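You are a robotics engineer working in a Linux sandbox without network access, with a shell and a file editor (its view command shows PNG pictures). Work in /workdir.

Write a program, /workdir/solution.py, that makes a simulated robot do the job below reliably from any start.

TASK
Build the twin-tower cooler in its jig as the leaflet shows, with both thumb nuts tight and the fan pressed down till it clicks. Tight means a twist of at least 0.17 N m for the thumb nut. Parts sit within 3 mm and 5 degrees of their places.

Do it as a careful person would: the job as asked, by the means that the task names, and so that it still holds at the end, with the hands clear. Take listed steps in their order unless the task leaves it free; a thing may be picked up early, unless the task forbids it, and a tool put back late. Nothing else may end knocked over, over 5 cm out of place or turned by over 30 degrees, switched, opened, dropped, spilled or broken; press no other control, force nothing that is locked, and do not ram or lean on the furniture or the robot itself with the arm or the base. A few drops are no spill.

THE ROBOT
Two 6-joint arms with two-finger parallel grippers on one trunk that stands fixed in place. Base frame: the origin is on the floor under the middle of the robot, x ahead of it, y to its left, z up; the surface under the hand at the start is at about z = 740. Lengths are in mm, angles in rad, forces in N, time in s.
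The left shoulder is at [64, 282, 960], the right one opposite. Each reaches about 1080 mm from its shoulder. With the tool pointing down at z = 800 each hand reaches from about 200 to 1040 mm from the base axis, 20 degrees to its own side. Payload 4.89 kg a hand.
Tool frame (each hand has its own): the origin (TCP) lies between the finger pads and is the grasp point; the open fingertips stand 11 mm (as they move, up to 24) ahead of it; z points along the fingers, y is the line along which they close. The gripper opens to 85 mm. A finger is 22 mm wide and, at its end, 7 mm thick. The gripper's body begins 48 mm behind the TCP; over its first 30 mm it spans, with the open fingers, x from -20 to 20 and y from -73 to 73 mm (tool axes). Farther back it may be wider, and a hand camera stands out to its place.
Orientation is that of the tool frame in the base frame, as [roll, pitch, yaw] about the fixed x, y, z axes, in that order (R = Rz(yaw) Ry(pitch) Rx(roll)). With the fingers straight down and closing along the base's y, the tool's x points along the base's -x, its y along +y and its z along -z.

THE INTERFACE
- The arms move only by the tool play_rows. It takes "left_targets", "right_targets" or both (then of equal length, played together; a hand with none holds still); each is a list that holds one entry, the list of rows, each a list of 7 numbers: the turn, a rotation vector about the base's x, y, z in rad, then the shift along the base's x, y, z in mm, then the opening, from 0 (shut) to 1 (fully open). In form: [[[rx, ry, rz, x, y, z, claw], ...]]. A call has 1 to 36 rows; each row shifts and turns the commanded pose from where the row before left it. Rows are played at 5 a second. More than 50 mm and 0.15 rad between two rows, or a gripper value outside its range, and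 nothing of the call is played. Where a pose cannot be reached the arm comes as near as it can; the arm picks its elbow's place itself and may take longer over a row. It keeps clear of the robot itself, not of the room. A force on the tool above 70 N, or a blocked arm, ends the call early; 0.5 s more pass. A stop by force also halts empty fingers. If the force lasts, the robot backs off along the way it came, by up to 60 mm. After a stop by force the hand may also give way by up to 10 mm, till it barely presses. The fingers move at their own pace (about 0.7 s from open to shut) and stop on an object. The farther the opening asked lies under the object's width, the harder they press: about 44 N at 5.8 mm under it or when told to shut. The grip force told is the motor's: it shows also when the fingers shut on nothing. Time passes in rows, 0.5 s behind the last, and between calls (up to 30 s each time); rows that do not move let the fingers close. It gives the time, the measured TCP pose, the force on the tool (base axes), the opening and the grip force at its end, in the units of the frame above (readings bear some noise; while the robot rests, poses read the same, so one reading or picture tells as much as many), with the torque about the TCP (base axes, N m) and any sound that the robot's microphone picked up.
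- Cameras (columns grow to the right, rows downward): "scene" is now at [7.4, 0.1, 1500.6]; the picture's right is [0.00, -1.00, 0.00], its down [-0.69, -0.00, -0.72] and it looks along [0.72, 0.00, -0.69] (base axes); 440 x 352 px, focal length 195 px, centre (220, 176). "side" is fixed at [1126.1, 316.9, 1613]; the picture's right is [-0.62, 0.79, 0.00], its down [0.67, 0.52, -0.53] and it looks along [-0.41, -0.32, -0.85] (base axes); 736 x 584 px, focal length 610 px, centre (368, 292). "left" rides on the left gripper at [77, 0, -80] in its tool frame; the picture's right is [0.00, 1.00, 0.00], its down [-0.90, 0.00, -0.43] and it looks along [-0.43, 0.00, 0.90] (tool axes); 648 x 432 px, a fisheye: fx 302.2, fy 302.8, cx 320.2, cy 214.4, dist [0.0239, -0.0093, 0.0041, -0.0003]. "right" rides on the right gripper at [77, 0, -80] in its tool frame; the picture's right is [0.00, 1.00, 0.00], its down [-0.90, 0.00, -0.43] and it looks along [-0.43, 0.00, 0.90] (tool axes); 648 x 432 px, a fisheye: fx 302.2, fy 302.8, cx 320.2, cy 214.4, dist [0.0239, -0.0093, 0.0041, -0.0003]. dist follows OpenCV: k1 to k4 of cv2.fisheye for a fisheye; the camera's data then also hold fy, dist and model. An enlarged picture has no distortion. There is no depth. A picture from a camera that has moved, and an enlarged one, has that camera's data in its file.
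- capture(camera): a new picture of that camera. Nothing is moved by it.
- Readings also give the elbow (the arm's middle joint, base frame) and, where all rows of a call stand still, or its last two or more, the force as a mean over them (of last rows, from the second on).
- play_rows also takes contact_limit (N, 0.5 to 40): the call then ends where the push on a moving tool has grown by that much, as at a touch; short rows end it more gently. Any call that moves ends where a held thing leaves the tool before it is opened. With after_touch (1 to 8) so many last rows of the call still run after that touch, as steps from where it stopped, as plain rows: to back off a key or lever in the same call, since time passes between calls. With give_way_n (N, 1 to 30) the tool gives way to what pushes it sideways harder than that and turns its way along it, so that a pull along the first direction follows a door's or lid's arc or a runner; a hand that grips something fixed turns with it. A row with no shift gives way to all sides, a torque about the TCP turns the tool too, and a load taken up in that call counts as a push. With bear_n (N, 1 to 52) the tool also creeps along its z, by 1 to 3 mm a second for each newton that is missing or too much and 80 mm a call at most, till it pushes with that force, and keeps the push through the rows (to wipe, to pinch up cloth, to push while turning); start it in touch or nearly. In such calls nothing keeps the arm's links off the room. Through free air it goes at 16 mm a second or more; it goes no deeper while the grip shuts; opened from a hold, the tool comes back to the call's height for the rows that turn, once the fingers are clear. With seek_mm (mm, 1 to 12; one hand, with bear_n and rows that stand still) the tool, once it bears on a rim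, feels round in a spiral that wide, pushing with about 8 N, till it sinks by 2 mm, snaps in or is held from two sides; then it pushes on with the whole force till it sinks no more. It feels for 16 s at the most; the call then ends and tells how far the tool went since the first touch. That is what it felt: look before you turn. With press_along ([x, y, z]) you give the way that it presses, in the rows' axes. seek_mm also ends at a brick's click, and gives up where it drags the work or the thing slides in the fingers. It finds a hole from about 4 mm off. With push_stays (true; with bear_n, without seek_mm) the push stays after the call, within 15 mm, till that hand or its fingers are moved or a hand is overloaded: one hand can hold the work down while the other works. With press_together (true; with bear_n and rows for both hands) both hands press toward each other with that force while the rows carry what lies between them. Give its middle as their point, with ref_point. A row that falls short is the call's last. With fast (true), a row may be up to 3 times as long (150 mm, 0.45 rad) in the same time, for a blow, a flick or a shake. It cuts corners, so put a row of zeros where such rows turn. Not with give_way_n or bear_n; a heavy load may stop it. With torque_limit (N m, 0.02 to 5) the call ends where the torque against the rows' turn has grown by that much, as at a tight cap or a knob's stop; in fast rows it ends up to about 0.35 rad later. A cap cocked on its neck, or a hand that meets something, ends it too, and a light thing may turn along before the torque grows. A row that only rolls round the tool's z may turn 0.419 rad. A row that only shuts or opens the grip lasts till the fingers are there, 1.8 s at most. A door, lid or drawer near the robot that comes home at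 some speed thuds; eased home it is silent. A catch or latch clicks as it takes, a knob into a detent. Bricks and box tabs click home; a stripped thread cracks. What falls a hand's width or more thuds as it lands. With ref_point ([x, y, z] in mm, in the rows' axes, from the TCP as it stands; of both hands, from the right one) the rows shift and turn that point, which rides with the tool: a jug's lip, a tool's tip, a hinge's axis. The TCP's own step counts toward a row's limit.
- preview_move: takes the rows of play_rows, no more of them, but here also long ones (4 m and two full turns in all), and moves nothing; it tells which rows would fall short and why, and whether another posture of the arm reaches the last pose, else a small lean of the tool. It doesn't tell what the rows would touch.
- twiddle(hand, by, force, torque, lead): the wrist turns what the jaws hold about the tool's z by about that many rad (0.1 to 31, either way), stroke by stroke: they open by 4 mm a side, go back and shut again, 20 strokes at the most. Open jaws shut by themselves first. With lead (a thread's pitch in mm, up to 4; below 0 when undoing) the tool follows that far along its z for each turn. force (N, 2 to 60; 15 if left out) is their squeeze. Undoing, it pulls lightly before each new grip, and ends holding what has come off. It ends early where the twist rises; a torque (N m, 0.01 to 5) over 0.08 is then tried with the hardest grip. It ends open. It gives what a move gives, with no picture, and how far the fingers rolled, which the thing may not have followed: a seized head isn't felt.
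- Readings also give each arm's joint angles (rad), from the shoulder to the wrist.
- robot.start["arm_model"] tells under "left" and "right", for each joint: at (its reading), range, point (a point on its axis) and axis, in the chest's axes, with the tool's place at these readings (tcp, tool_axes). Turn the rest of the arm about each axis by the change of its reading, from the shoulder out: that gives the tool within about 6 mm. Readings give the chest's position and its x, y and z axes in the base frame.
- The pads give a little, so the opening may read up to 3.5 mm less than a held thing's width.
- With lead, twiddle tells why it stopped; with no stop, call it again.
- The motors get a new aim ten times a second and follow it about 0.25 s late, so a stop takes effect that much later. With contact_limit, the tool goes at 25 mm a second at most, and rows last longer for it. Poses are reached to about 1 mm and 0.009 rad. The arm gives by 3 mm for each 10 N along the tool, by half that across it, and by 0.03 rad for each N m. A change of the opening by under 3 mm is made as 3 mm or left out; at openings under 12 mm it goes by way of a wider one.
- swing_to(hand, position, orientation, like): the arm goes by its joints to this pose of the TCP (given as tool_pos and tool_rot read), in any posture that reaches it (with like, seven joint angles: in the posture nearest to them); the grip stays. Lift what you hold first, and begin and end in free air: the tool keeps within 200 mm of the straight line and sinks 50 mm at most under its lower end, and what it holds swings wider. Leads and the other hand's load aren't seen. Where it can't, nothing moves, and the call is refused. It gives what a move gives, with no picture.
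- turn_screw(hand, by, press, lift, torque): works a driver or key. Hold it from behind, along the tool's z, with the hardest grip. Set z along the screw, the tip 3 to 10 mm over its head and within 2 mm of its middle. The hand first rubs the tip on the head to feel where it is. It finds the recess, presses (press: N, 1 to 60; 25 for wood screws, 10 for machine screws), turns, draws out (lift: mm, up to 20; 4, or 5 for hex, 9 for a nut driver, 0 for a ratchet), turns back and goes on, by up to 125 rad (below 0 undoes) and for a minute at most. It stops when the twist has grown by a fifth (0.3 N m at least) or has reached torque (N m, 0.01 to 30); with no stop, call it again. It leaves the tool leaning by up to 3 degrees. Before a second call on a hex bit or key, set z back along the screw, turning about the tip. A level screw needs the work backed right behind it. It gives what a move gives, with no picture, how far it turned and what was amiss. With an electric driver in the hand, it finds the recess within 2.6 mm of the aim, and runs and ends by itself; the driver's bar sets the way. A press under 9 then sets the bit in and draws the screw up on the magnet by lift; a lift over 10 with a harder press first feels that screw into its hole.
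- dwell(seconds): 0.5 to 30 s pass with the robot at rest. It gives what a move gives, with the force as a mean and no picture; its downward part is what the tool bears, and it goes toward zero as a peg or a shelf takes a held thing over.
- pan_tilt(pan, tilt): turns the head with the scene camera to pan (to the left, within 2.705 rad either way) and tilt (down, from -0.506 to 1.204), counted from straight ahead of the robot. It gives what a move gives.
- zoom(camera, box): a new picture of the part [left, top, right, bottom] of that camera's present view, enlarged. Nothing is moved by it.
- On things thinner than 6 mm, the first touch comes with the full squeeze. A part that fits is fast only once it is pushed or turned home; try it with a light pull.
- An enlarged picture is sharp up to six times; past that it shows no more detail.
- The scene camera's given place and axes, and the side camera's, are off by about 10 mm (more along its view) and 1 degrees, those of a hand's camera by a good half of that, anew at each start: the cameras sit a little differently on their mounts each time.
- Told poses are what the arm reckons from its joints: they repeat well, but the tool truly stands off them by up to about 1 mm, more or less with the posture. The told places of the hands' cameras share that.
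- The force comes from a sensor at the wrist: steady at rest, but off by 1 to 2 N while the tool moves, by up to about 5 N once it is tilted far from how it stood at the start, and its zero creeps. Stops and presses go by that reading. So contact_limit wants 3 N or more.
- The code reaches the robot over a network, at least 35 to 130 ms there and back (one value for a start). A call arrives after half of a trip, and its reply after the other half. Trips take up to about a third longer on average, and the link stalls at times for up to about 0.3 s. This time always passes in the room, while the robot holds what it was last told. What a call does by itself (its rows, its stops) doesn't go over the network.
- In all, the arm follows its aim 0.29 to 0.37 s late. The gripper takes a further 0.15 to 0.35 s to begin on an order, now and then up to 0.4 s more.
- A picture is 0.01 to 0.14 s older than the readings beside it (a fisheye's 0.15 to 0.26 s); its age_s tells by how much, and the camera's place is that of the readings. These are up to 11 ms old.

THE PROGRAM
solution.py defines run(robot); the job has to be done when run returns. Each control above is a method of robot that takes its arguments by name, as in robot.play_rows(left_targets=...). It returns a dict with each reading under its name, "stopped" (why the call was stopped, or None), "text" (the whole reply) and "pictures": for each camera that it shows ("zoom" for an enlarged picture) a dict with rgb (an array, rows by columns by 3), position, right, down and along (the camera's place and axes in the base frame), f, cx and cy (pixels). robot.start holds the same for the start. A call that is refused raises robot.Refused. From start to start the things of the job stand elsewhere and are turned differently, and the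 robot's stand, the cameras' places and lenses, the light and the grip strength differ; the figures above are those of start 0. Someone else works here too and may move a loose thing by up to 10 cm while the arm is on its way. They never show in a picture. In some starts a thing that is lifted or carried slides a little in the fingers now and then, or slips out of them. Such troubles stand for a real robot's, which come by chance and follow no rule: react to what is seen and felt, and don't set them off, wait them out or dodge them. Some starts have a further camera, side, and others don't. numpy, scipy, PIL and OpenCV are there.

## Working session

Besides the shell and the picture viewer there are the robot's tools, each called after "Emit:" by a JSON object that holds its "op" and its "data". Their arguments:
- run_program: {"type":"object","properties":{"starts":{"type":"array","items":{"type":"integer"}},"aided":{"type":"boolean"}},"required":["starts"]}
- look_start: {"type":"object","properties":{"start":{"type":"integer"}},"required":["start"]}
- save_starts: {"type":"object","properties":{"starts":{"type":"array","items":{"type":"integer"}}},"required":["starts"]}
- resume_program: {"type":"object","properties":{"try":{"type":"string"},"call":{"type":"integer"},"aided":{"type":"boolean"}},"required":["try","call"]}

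Start 0 reads:
time_s: 0.0
left_tool_pos: [681.8, 305.1, 1075.0]
left_tool_rot: [-3.142, 0.0, -3.141]
left_contact_force: [0.0, 0.0, 0.0]
left_ft_torque: [0.0, 0.0, 0.0]
left_gripper_width: 85.3
left_grasp_force: 0.0
left_joint angles: [-0.031, 0.307, 0.0, 1.386, 1.693, 1.571, -0.031]
left_elbow: [189.1, 416.9, 1365.1]
right_tool_pos: [600.3, -262.1, 1001.8]
right_tool_rot: [-3.141, 0.0, 3.142]
right_contact_force: [0.0, 0.0, 0.0]
right_ft_torque: [0.0, 0.0, 0.0]
right_gripper_width: 85.3
right_grasp_force: 0.0
right_joint angles: [0.044, 0.185, 0.0, 1.735, 1.92, 1.571, 0.045]
right_elbow: [137.9, -410.0, 1378.1]
chest position: [0.1, 0.1, 960.1]
chest axes: [[1.0, -0.0002, 0.0], [0.0002, 1.0, 0.0], [0.0, 0.0, 1.0]]
head pan, tilt: [0.002, 0.761]
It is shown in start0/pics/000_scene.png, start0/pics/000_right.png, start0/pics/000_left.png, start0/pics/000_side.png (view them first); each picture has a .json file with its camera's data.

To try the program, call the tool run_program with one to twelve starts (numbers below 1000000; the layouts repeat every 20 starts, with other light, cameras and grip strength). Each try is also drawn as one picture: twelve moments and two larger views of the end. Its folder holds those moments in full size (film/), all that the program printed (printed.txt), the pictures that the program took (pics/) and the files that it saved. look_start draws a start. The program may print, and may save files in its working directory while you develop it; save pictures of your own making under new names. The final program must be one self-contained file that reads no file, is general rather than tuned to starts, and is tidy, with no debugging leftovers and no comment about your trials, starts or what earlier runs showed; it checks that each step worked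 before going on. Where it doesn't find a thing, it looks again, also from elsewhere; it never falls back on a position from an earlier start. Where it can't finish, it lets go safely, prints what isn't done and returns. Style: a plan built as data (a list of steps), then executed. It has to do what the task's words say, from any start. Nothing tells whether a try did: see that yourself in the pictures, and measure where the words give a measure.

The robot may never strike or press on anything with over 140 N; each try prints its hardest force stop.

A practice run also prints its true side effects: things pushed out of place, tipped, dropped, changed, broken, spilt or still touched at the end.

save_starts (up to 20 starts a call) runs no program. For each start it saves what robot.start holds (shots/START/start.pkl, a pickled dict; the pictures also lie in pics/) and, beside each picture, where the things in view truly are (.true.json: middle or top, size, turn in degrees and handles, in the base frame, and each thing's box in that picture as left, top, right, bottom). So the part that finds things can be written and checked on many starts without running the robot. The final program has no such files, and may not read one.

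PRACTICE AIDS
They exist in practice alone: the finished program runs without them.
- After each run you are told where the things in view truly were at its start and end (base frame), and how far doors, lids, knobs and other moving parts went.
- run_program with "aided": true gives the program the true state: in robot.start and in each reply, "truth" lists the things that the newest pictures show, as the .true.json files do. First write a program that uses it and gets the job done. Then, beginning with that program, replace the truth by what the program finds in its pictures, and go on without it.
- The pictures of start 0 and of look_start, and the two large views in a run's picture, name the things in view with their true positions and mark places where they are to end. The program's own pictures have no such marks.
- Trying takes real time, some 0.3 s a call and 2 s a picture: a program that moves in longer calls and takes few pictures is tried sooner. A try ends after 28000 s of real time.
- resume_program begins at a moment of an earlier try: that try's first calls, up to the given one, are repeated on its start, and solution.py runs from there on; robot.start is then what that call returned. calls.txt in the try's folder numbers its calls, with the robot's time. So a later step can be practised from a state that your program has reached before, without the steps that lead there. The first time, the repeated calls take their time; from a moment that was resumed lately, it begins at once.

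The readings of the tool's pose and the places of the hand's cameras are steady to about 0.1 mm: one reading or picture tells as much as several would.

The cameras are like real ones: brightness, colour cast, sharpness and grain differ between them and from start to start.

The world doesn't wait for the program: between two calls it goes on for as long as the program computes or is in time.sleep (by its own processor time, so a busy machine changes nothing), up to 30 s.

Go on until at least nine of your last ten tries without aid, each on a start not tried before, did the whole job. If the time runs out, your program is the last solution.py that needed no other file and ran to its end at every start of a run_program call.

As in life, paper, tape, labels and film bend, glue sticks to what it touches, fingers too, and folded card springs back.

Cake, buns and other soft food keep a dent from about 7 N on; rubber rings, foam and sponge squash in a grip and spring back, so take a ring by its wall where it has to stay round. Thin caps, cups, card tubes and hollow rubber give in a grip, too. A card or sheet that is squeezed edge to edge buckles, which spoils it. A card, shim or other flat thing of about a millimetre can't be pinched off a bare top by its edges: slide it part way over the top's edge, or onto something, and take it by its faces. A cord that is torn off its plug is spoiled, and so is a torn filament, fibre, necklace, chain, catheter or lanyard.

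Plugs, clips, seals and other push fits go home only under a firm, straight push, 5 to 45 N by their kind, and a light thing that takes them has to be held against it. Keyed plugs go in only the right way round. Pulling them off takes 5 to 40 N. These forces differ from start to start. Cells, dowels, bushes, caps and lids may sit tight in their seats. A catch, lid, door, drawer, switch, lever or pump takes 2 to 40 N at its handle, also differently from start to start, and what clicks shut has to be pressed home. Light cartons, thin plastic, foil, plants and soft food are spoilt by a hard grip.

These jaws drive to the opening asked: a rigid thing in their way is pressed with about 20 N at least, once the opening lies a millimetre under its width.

```bash
cd /workdir && ls -laR . | head -60 && cat start0/pics/*.json | head -150
```

```text
.:
total 16
drwxr-xr-x  4 agent agent 4096 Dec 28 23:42 .
drwxr-xr-x 22 root  root  4096 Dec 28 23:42 ..
drwxr-xr-x  2 agent agent 4096 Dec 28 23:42 pics
drwxr-xr-x  3 agent agent 4096 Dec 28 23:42 start0

./pics:
total 8
drwxr-xr-x 2 agent agent 4096 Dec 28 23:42 .
drwxr-xr-x 4 agent agent 4096 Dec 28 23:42 ..

./start0:
total 12
drwxr-xr-x 3 agent agent 4096 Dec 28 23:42 .
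drwxr-xr-x 4 agent agent 4096 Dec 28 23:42 ..
drwxr-xr-x 2 agent agent 4096 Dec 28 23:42 pics

./start0/pics:
total 1656
drwxr-xr-x 2 agent agent   4096 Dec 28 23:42 .
drwxr-xr-x 3 agent agent   4096 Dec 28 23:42 ..
-rw-r--r-- 1 agent agent    272 Jan  1  1970 000_left.json
-rw-r--r-- 1 agent agent 389744 Jan  1  1970 000_left.png
-rw-r--r-- 1 agent agent    269 Jan  1  1970 000_right.json
-rw-r--r-- 1 agent agent 379345 Jan  1  1970 000_right.png
-rw-r--r-- 1 agent agent    188 Jan  1  1970 000_scene.json
-rw-r--r-- 1 agent agent 290727 Jan  1  1970 000_scene.png
-rw-r--r-- 1 agent agent    197 Jan  1  1970 000_side.json
-rw-r--r-- 1 agent agent 605971 Jan  1  1970 000_side.png
{"position": [604.4, 305.0, 1155.4], "right": [-0.0008, 1.0, -0.0013], "down": [0.9027, 0.0013, 0.4304], "along": [0.4304, -0.0008, -0.9027], "f": 302.2, "cx": 320.2, "cy": 214.4, "fy": 302.8, "dist": [0.0239, -0.0093, 0.0041, -0.0003], "model": "fisheye", "age_s": 0.218}{"position": [522.3, -261.8, 1081.7], "right": [-0.0004, 1.0, -0.0], "down": [0.9026, 0.0003, 0.4305], "along": [0.4305, 0.0002, -0.9026], "f": 302.2, "cx": 320.2, "cy": 214.4, "fy": 302.8, "dist": [0.0239, -0.0093, 0.0041, -0.0003], "model": "fisheye", "age_s": 0.245}{"position": [7.4, 0.1, 1500.6], "right": [0.0015, -1.0, 0.0], "down": [-0.6892, -0.001, -0.7246], "along": [0.7246, 0.0011, -0.6892], "f": 194.8, "cx": 220.0, "cy": 176.0, "age_s": 0.018}{"position": [1126.1, 316.9, 1613.0], "right": [-0.6167, 0.7872, 0.0], "down": [0.6697, 0.5247, -0.5256], "along": [-0.4137, -0.3242, -0.8507], "f": 610.1, "cx": 368.0, "cy": 292.0, "age_s": 0.096}
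```

View /workdir/start0/pics/000_scene.png

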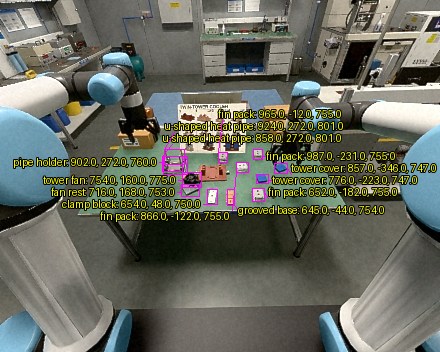

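View /workdir/start0/pics/000_side.png

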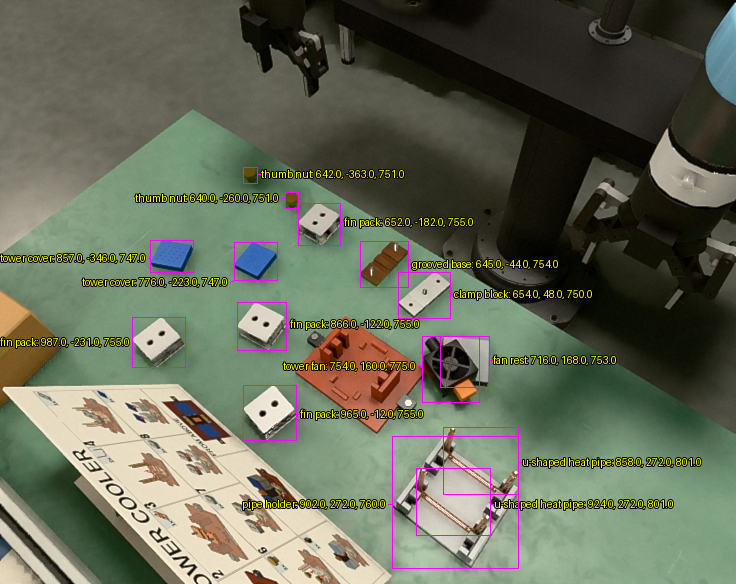

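View /workdir/start0/pics/000_left.png

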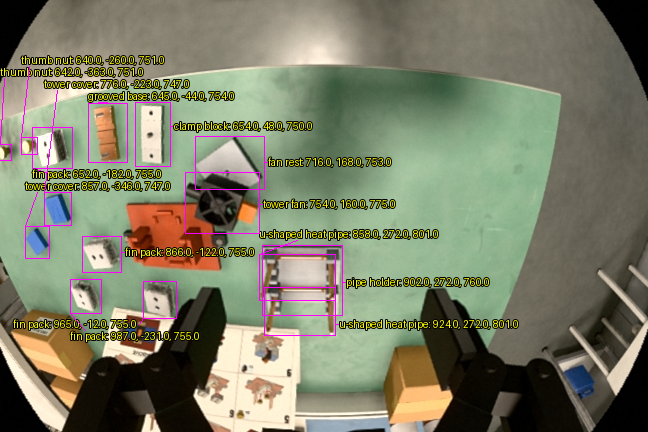

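View /workdir/start0/pics/000_right.png

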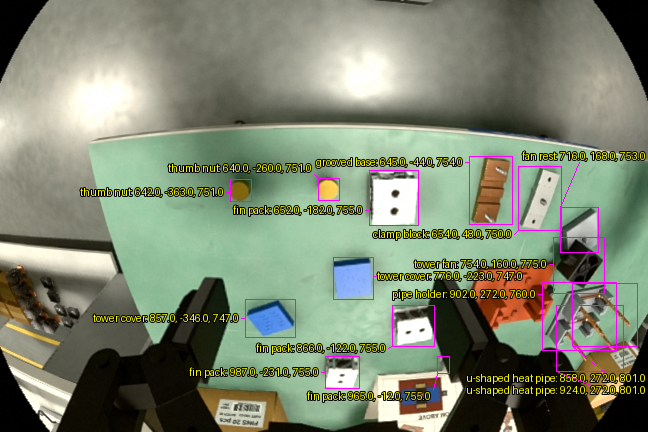

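Emit:
{"op": "save_starts", "data": {"starts": [0,1,2,3,4,5,6,7,8,9,10,11,12,13,14,15,16,17,18,19]}}

```text
shots/0: start.pkl, pics/000_scene.true.json, pics/000_right.true.json, pics/000_left.true.json, pics/000_side.true.json
shots/1: start.pkl, pics/000_scene.true.json, pics/000_right.true.json, pics/000_left.true.json, pics/000_side.true.json
shots/2: start.pkl, pics/000_scene.true.json, pics/000_right.true.json, pics/000_left.true.json, pics/000_side.true.json
shots/3: start.pkl, pics/000_scene.true.json, pics/000_right.true.json, pics/000_left.true.json, pics/000_side.true.json
shots/4: start.pkl, pics/000_scene.true.json, pics/000_right.true.json, pics/000_left.true.json, pics/000_side.true.json
shots/5: start.pkl, pics/000_scene.true.json, pics/000_right.true.json, pics/000_left.true.json, pics/000_side.true.json
shots/6: start.pkl, pics/000_scene.true.json, pics/000_right.true.json, pics/000_left.true.json, pics/000_side.true.json
shots/7: start.pkl, pics/000_scene.true.json, pics/000_right.true.json, pics/000_left.true.json, pics/000_side.true.json
shots/8: start.pkl, pics/000_scene.true.json, pics/000_right.true.json, pics/000_left.true.json, pics/000_side.true.json
shots/9: start.pkl, pics/000_scene.true.json, pics/000_right.true.json, pics/000_left.true.json, pics/000_side.true.json
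shots/10: start.pkl, pics/000_scene.true.json, pics/000_right.true.json, pics/000_left.true.json, pics/000_side.true.json
shots/11: start.pkl, pics/000_scene.true.json, pics/000_right.true.json, pics/000_left.true.json, pics/000_side.true.json
shots/12: start.pkl, pics/000_scene.true.json, pics/000_right.true.json, pics/000_left.true.json, pics/000_side.true.json
shots/13: start.pkl, pics/000_scene.true.json, pics/000_right.true.json, pics/000_left.true.json, pics/000_side.true.json
shots/14: start.pkl, pics/000_scene.true.json, pics/000_right.true.json, pics/000_left.true.json, pics/000_side.true.json
shots/15: start.pkl, pics/000_scene.true.json, pics/000_right.true.json, pics/000_left.true.json, pics/000_side.true.json
shots/16: start.pkl, pics/000_scene.true.json, pics/000_right.true.json, pics/000_left.true.json, pics/000_side.true.json
shots/17: start.pkl, pics/000_scene.true.json, pics/000_right.true.json, pics/000_left.true.json, pics/000_side.true.json
shots/18: start.pkl, pics/000_scene.true.json, pics/000_right.true.json, pics/000_left.true.json, pics/000_side.true.json
shots/19: start.pkl, pics/000_scene.true.json, pics/000_right.true.json, pics/000_left.true.json, pics/000_side.true.json
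```

```bash
cd /workdir && cat > solution.py <<'EOF'
def run(robot):
    s = robot.start
    print(s.keys())
    print(s['text'])
    print(s.get('truth'))
    print(s['arm_model'])
    print([m for m in dir(robot) if not m.startswith('_')])
    r = robot.zoom(camera='scene', box=[170, 90, 260, 160])
    print(r.keys(), r['text'])
    r = robot.zoom(camera='scene', box=[175, 100, 215, 135])
    r = robot.zoom(camera='scene', box=[210, 100, 250, 135])
    r = robot.zoom(camera='side', box=[290, 300, 430, 440])
    r = robot.zoom(camera='side', box=[400, 320, 510, 420])
    r = robot.zoom(camera='side', box=[385, 420, 530, 575])
    r = robot.zoom(camera='side', box=[350, 230, 460, 330])
    r = robot.zoom(camera='side', box=[230, 160, 350, 290])
EOF
nproc; free -g; python3 -c "import numpy, scipy, cv2, PIL; print(numpy.__version__, scipy.__version__, cv2.__version__, PIL.__version__)"; pip list 2>/dev/null
```

```text
2
               total        used        free      shared  buff/cache   available
Mem:               3           0           3           0           0           3
Swap:              0           0           0
2.3.5 1.16.1 4.12.0 12.3.0
```

Emit:
{"op": "run_program", "data": {"starts": [0], "aided": true}}

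```text
start 0: the program ran to its end; ended at 1 s after 8 calls; force stops 0; side effects: none; picture: runs/002_start0/film.png
truly, at the start (base frame, mm): grooved base middle [645.0, -44.0, 754.0], turned -91.0 degrees; clamp block middle [654.0, 48.0, 750.0], turned 82.0 degrees; u-shaped heat pipe middle [858.0, 272.0, 801.0], turned -90.0 degrees; u-shaped heat pipe middle [924.0, 272.0, 801.0], turned -90.0 degrees; fin pack middle [652.0, -182.0, 755.0], turned -87.0 degrees; fin pack middle [965.0, -12.0, 755.0], turned -100.0 degrees; fin pack middle [866.0, -122.0, 755.0], turned 8.0 degrees; fin pack middle [987.0, -231.0, 755.0], turned -96.0 degrees; tower cover middle [857.0, -346.0, 747.0], turned 26.0 degrees; tower cover middle [776.0, -223.0, 747.0], turned 98.0 degrees; thumb nut middle [642.0, -363.0, 751.0], turned 132.0 degrees; thumb nut middle [640.0, -260.0, 751.0], turned 11.0 degrees; tower fan middle [754.0, 160.0, 775.0], turned -24.0 degrees; fan rest middle [716.0, 168.0, 753.0], turned -59.0 degrees; pipe holder middle [902.0, 272.0, 760.0], turned -90.0 degrees
truly, at the end (base frame, mm): grooved base middle [645.0, -44.0, 754.0], turned -91.0 degrees; clamp block middle [654.0, 48.0, 750.0], turned 82.0 degrees; u-shaped heat pipe middle [858.0, 272.0, 801.0], turned -90.0 degrees; u-shaped heat pipe middle [924.0, 272.0, 801.0], turned -90.0 degrees; fin pack middle [652.0, -182.0, 755.0], turned -87.0 degrees; fin pack middle [965.0, -12.0, 755.0], turned -100.0 degrees; fin pack middle [866.0, -122.0, 755.0], turned 8.0 degrees; fin pack middle [987.0, -231.0, 755.0], turned -96.0 degrees; tower cover middle [857.0, -346.0, 747.0], turned 26.0 degrees; tower cover middle [776.0, -223.0, 747.0], turned 98.0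 degrees; thumb nut middle [642.0, -363.0, 751.0], turned 132.0 degrees; thumb nut middle [640.0, -260.0, 751.0], turned 11.0 degrees; tower fan middle [754.0, 160.0, 775.0], turned -24.0 degrees; fan rest middle [716.0, 168.0, 753.0], turned -59.0 degrees; pipe holder middle [902.0, 272.0, 760.0], turned -90.0 degrees
40.0, 754.0]}, {'name': 'tower cover', 'centre': [776.0, -223.0, 747.0], 'size': [50.0, 56.0, 14.0], 'yaw': 98.0, 'tilt': 0, 'foot_top_z': [740.0, 754.0]}, {'name': 'thumb nut', 'centre': [642.0, -363.0, 751.0], 'size': [24.0, 24.0, 22.0], 'yaw': 132.0, 'tilt': 0, 'foot_top_z': [740.0, 762.0]}, {'name': 'thumb nut', 'centre': [640.0, -260.0, 751.0], 'size': [24.0, 24.0, 22.0], 'yaw': 11.0, 'tilt': 0, 'foot_top_z': [740.0, 762.0]}, {'name': 'tower fan', 'centre': [754.0, 160.0, 775.0], 'size': [38.0, 60.0, 106.0], 'yaw': -24.0, 'tilt': 90, 'foot_top_z': [756.0, 794.0]}, {'name': 'fan rest', 'centre': [716.0, 168.0, 753.0], 'size': [72.0, 72.0, 26.0], 'yaw': -59.0, 'tilt': 0, 'foot_top_z': [740.0, 766.0]}, {'name': 'pipe holder', 'centre': [902.0, 272.0, 760.0], 'size': [128.0, 116.0, 40.0], 'yaw': -90.0, 'tilt': 0, 'foot_top_z': [740.0, 780.0]}]
{'left': {'at': [-0.03159, 0.3077, 0.0, 1.38562, 1.69349, 1.5701, -0.03194], 'range': [[-2.96706, 2.96706], [-1.65806, 1.95477], [0.0, 0.0], [0.03491, 2.86234], [-1.15192, 4.76475], [-2.96706, 2.96706], [-3.05433, 3.05433]], 'point': [[60.0, 420.0, 0.0], [64.4, 282.1, 0.0], [64.4, 282.1, 0.0], [188.8, 417.1, 405.0], [577.7, 429.3, 357.2], [581.7, 302.4, 357.2], [681.7, 305.5, 257.2]], 'axis': [[0.0, 0.0, -1.0], [-0.0315, 0.9995, 0.0], [0.0, 0.0, 0.0], [-0.0315, 0.9995, 0.0], [0.0315, -0.9995, 0.0], [0.9995, 0.0315, 0.0002], [-0.0003, 0.0007, 1.0]], 'slides': [False, False, False, False, False, False, False], 'tcp':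 [681.7, 305.4, 115.2], 'tool_axes': [[-1.0, 0.0003, -0.0003], [0.0003, 1.0, -0.0007], [0.0003, -0.0007, -1.0]]}, 'right': {'at': [0.04381, 0.18518, 0.0, 1.73468, 1.92056, 1.57027, 0.04451], 'range': [[-2.96706, 2.96706], [-1.65806, 1.95477], [0.0, 0.0], [0.03491, 2.86234], [-1.15192, 4.76475], [-2.96706, 2.96706], [-3.05433, 3.05433]], 'point': [[60.0, -420.0, 0.0], [54.0, -282.1, 0.0], [54.0, -282.1, 0.0], [137.9, -409.6, 417.7], [505.9, -393.4, 283.7], [500.3, -266.5, 283.7], [600.3, -262.1, 183.7]], 'axis': [[0.0, 0.0, 1.0], [-0.0439, 0.999, 0.0], [0.0, 0.0, 0.0], [-0.0439, 0.999, 0.0], [0.0439, -0.999, 0.0], [-0.999, -0.0439, -0.0008], [0.0007, 0.0006, -1.0]], 'slides': [False, False, False, False, False, False, False], 'tcp': [600.4, -262.0, 41.7], 'tool_axes': [[-1.0, 0.0007, -0.0007], [0.0007, 1.0, 0.0006], [0.0007, 0.0006, -1.0]]}}
['Refused', 'start']
dict_keys(['stopped', 'text', '4.89 times; it has an f, cx and cy of its own', 'truth', 'pictures']) 4.89 times; it has an f, cx and cy of its own
```

```bash
cd /workdir && ls -R runs | head -60; cat runs/002_start0/printed.txt | head -60; cat runs/002_start0/calls.txt; cat shots/0/pics/000_side.true.json
```

```text
runs:
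002_start0

runs/002_start0:
calls.txt
film
film.png
pics
printed.txt
solution.py

runs/002_start0/film:
00_0s.png
01_0s.png
02_0s.png
03_0s.png
04_0s.png
05_0s.png
06_1s.png
07_1s.png
08_1s.png
09_1s.png
10_1s.png
11_1s.png

runs/002_start0/pics:
000_left.json
000_left.png
000_right.json
000_right.png
000_scene.json
000_scene.png
000_side.json
000_side.png
001_zoom.json
001_zoom.png
002_zoom.json
002_zoom.png
003_zoom.json
003_zoom.png
004_zoom.json
004_zoom.png
005_zoom.json
005_zoom.png
006_zoom.json
006_zoom.png
007_zoom.json
007_zoom.png
008_zoom.json
008_zoom.png
dict_keys(['stopped', 'text', 'time_s', 'left_tool_pos', 'left_tool_rot', 'left_contact_force', 'left_ft_torque', 'left_gripper_width', 'left_grasp_force', 'left_joint angles', 'left_elbow', 'right_tool_pos', 'right_tool_rot', 'right_contact_force', 'right_ft_torque', 'right_gripper_width', 'right_grasp_force', 'right_joint angles', 'right_elbow', 'chest position', 'chest axes', 'head pan, tilt', 'truth', 'pictures', 'arm_model'])
time_s: 0.0
left_tool_pos: [681.8, 305.1, 1075.0]
left_tool_rot: [-3.142, 0.0, -3.141]
left_contact_force: [0.0, 0.0, 0.0]
left_ft_torque: [0.0, 0.0, 0.0]
left_gripper_width: 85.3
left_grasp_force: 0.0
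left_joint angles: [-0.031, 0.307, 0.0, 1.386, 1.693, 1.571, -0.031]
left_elbow: [189.1, 416.9, 1365.1]
right_tool_pos: [600.3, -262.1, 1001.8]
right_tool_rot: [-3.141, 0.0, 3.142]
right_contact_force: [0.0, 0.0, 0.0]
right_ft_torque: [0.0, 0.0, 0.0]
right_gripper_width: 85.3
right_grasp_force: 0.0
right_joint angles: [0.044, 0.185, 0.0, 1.735, 1.92, 1.571, 0.045]
right_elbow: [137.9, -410.0, 1378.1]
chest position: [0.1, 0.1, 960.1]
chest axes: [[1.0, -0.0002, 0.0], [0.0002, 1.0, 0.0], [0.0, 0.0, 1.0]]
head pan, tilt: [0.002, 0.761]
[{'name': 'grooved base', 'centre': [645.0, -44.0, 754.0], 'size': [36.0, 88.0, 29.0], 'yaw': -91.0, 'tilt': 0, 'foot_top_z': [740.0, 769.0]}, {'name': 'clamp block', 'centre': [654.0, 48.0, 750.0], 'size': [36.0, 88.0, 20.0], 'yaw': 82.0, 'tilt': 0, 'foot_top_z': [740.0, 760.0]}, {'name': 'u-shaped heat pipe', 'centre': [858.0, 272.0, 801.0], 'size': [102.0, 8.0, 109.0], 'yaw': -90.0, 'tilt': 0, 'foot_top_z': [747.0, 856.0]}, {'name': 'u-shaped heat pipe', 'centre': [924.0, 272.0, 801.0], 'size': [102.0, 8.0, 109.0], 'yaw': -90.0, 'tilt': 0, 'foot_top_z': [747.0, 856.0]}, {'name': 'fin pack', 'centre': [652.0, -182.0, 755.0], 'size': [50.0, 56.0, 30.0], 'yaw': -87.0, 'tilt': 0, 'foot_top_z': [740.0, 770.0]}, {'name': 'fin pack', 'centre': [965.0, -12.0, 755.0], 'size': [50.0, 56.0, 30.0], 'yaw': -100.0, 'tilt': 0, 'foot_top_z': [740.0, 770.0]}, {'name': 'fin pack', 'centre': [866.0, -122.0, 755.0], 'size': [50.0, 56.0, 30.0], 'yaw': 8.0, 'tilt': 0, 'foot_top_z': [740.0, 770.0]}, {'name': 'fin pack', 'centre': [987.0, -231.0, 755.0], 'size': [50.0, 56.0, 30.0], 'yaw': -96.0, 'tilt': 0, 'foot_top_z': [740.0, 770.0]}, {'name': 'tower cover', 'centre': [857.0, -346.0, 747.0], 'size': [50.0, 56.0, 14.0], 'yaw': 26.0, 'tilt': 0, 'foot_top_z': [740.0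, 754.0]}, {'name': 'tower cover', 'centre': [776.0, -223.0, 747.0], 'size': [50.0, 56.0, 14.0], 'yaw': 98.0, 'tilt': 0, 'foot_top_z': [740.0, 754.0]}, {'name': 'thumb nut', 'centre': [642.0, -363.0, 751.0], 'size': [24.0, 24.0, 22.0], 'yaw': 132.0, 'tilt': 0, 'foot_top_z': [740.0, 762.0]}, {'name': 'thumb nut', 'centre': [640.0, -260.0, 751.0], 'size': [24.0, 24.0, 22.0], 'yaw': 11.0, 'tilt': 0, 'foot_top_z': [740.0, 762.0]}, {'name': 'tower fan', 'centre': [754.0, 160.0, 775.0], 'size': [38.0, 60.0, 106.0], 'yaw': -24.0, 'tilt': 90, 'foot_top_z': [756.0, 794.0]}, {'name': 'fan rest', 'centre': [716.0, 168.0, 753.0], 'size': [72.0, 72.0, 26.0], 'yaw': -59.0, 'tilt': 0, 'foot_top_z': [740.0, 766.0]}, {'name': 'pipe holder', 'centre': [902.0, 272.0, 760.0], 'size': [128.0, 116.0, 40.0], 'yaw': -90.0, 'tilt': 0, 'foot_top_z': [740.0, 780.0]}]
{'left': {'at': [-0.03159, 0.3077, 0.0, 1.38562, 1.69349, 1.5701, -0.03194], 'range': [[-2.96706, 2.96706], [-1.65806, 1.95477], [0.0, 0.0], [0.03491, 2.86234], [-1.15192, 4.76475], [-2.96706, 2.96706], [-3.05433, 3.05433]], 'point': [[60.0, 420.0, 0.0], [64.4, 282.1, 0.0], [64.4, 282.1, 0.0], [188.8, 417.1, 405.0], [577.7, 429.3, 357.2], [581.7, 302.4, 357.2], [681.7, 305.5, 257.2]], 'axis': [[0.0, 0.0, -1.0], [-0.0315, 0.9995, 0.0], [0.0, 0.0, 0.0], [-0.0315, 0.9995, 0.0], [0.0315, -0.9995, 0.0], [0.9995, 0.0315, 0.0002], [-0.0003, 0.0007, 1.0]], 'slides': [False, False, False, False, False, False, False], 'tcp': [681.7, 305.4, 115.2], 'tool_axes': [[-1.0, 0.0003, -0.0003], [0.0003, 1.0, -0.0007], [0.0003, -0.0007, -1.0]]}, 'right': {'at': [0.04381, 0.18518, 0.0, 1.73468, 1.92056, 1.57027, 0.04451], 'range': [[-2.96706, 2.96706], [-1.65806, 1.95477], [0.0, 0.0], [0.03491, 2.86234], [-1.15192, 4.76475], [-2.96706, 2.96706], [-3.05433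, 3.05433]], 'point': [[60.0, -420.0, 0.0], [54.0, -282.1, 0.0], [54.0, -282.1, 0.0], [137.9, -409.6, 417.7], [505.9, -393.4, 283.7], [500.3, -266.5, 283.7], [600.3, -262.1, 183.7]], 'axis': [[0.0, 0.0, 1.0], [-0.0439, 0.999, 0.0], [0.0, 0.0, 0.0], [-0.0439, 0.999, 0.0], [0.0439, -0.999, 0.0], [-0.999, -0.0439, -0.0008], [0.0007, 0.0006, -1.0]], 'slides': [False, False, False, False, False, False, False], 'tcp': [600.4, -262.0, 41.7], 'tool_axes': [[-1.0, 0.0007, -0.0007], [0.0007, 1.0, 0.0006], [0.0007, 0.0006, -1.0]]}}
['Refused', 'start']
dict_keys(['stopped', 'text', '4.89 times; it has an f, cx and cy of its own', 'truth', 'pictures']) 4.89 times; it has an f, cx and cy of its own
1 0.1 s zoom
2 0.2 s zoom
3 0.2 s zoom
4 0.3 s zoom
5 0.4 s zoom
6 0.5 s zoom
7 0.6 s zoom
8 0.7 s zoom
{"time_s": 0.0, "things": [{"name": "grooved base", "centre": [645.0, -44.0, 754.0], "size": [36.0, 88.0, 29.0], "yaw": -91.0, "tilt": 0, "foot_top_z": [740.0, 769.0], "box": [360, 241, 408, 287]}, {"name": "clamp block", "centre": [654.0, 48.0, 750.0], "size": [36.0, 88.0, 20.0], "yaw": 82.0, "tilt": 0, "foot_top_z": [740.0, 760.0], "box": [398, 272, 450, 318]}, {"name": "u-shaped heat pipe", "centre": [858.0, 272.0, 801.0], "size": [102.0, 8.0, 109.0], "yaw": -90.0, "tilt": 0, "foot_top_z": [747.0, 856.0], "box": [443, 427, 518, 494]}, {"name": "u-shaped heat pipe", "centre": [924.0, 272.0, 801.0], "size": [102.0, 8.0, 109.0], "yaw": -90.0, "tilt": 0, "foot_top_z": [747.0, 856.0], "box": [416, 468, 490, 535]}, {"name": "fin pack", "centre": [652.0, -182.0, 755.0], "size": [50.0, 56.0, 30.0], "yaw": -87.0, "tilt": 0, "foot_top_z": [740.0, 770.0], "box": [298, 203, 340, 245]}, {"name": "fin pack", "centre": [965.0, -12.0, 755.0], "size": [50.0, 56.0, 30.0], "yaw": -100.0, "tilt": 0, "foot_top_z":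 [740.0, 770.0], "box": [243, 385, 296, 440]}, {"name": "fin pack", "centre": [866.0, -122.0, 755.0], "size": [50.0, 56.0, 30.0], "yaw": 8.0, "tilt": 0, "foot_top_z": [740.0, 770.0], "box": [237, 302, 286, 350]}, {"name": "fin pack", "centre": [987.0, -231.0, 755.0], "size": [50.0, 56.0, 30.0], "yaw": -96.0, "tilt": 0, "foot_top_z": [740.0, 770.0], "box": [132, 317, 185, 367]}, {"name": "tower cover", "centre": [857.0, -346.0, 747.0], "size": [50.0, 56.0, 14.0], "yaw": 26.0, "tilt": 0, "foot_top_z": [740.0, 754.0], "box": [150, 240, 193, 272]}, {"name": "tower cover", "centre": [776.0, -223.0, 747.0], "size": [50.0, 56.0, 14.0], "yaw": 98.0, "tilt": 0, "foot_top_z": [740.0, 754.0], "box": [234, 242, 277, 280]}, {"name": "thumb nut", "centre": [642.0, -363.0, 751.0], "size": [24.0, 24.0, 22.0], "yaw": 132.0, "tilt": 0, "foot_top_z": [740.0, 762.0], "box": [243, 167, 257, 183]}, {"name": "thumb nut", "centre": [640.0, -260.0, 751.0], "size": [24.0, 24.0, 22.0], "yaw": 11.0, "tilt": 0, "foot_top_z": [740.0, 762.0], "box": [285, 192, 298, 208]}, {"name": "tower fan", "centre": [754.0, 160.0, 775.0], "size": [38.0, 60.0, 106.0], "yaw": -24.0, "tilt": 90, "foot_top_z": [756.0, 794.0], "box": [422, 336, 479, 402]}, {"name": "fan rest", "centre": [716.0, 168.0, 753.0], "size": [72.0, 72.0, 26.0], "yaw": -59.0, "tilt": 0, "foot_top_z": [740.0, 766.0], "box": [440, 336, 489, 387]}, {"name": "pipe holder", "centre": [902.0, 272.0, 760.0], "size": [128.0, 116.0, 40.0], "yaw": -90.0, "tilt": 0, "foot_top_z": [740.0, 780.0], "box": [392, 436, 518, 568]}]}
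```

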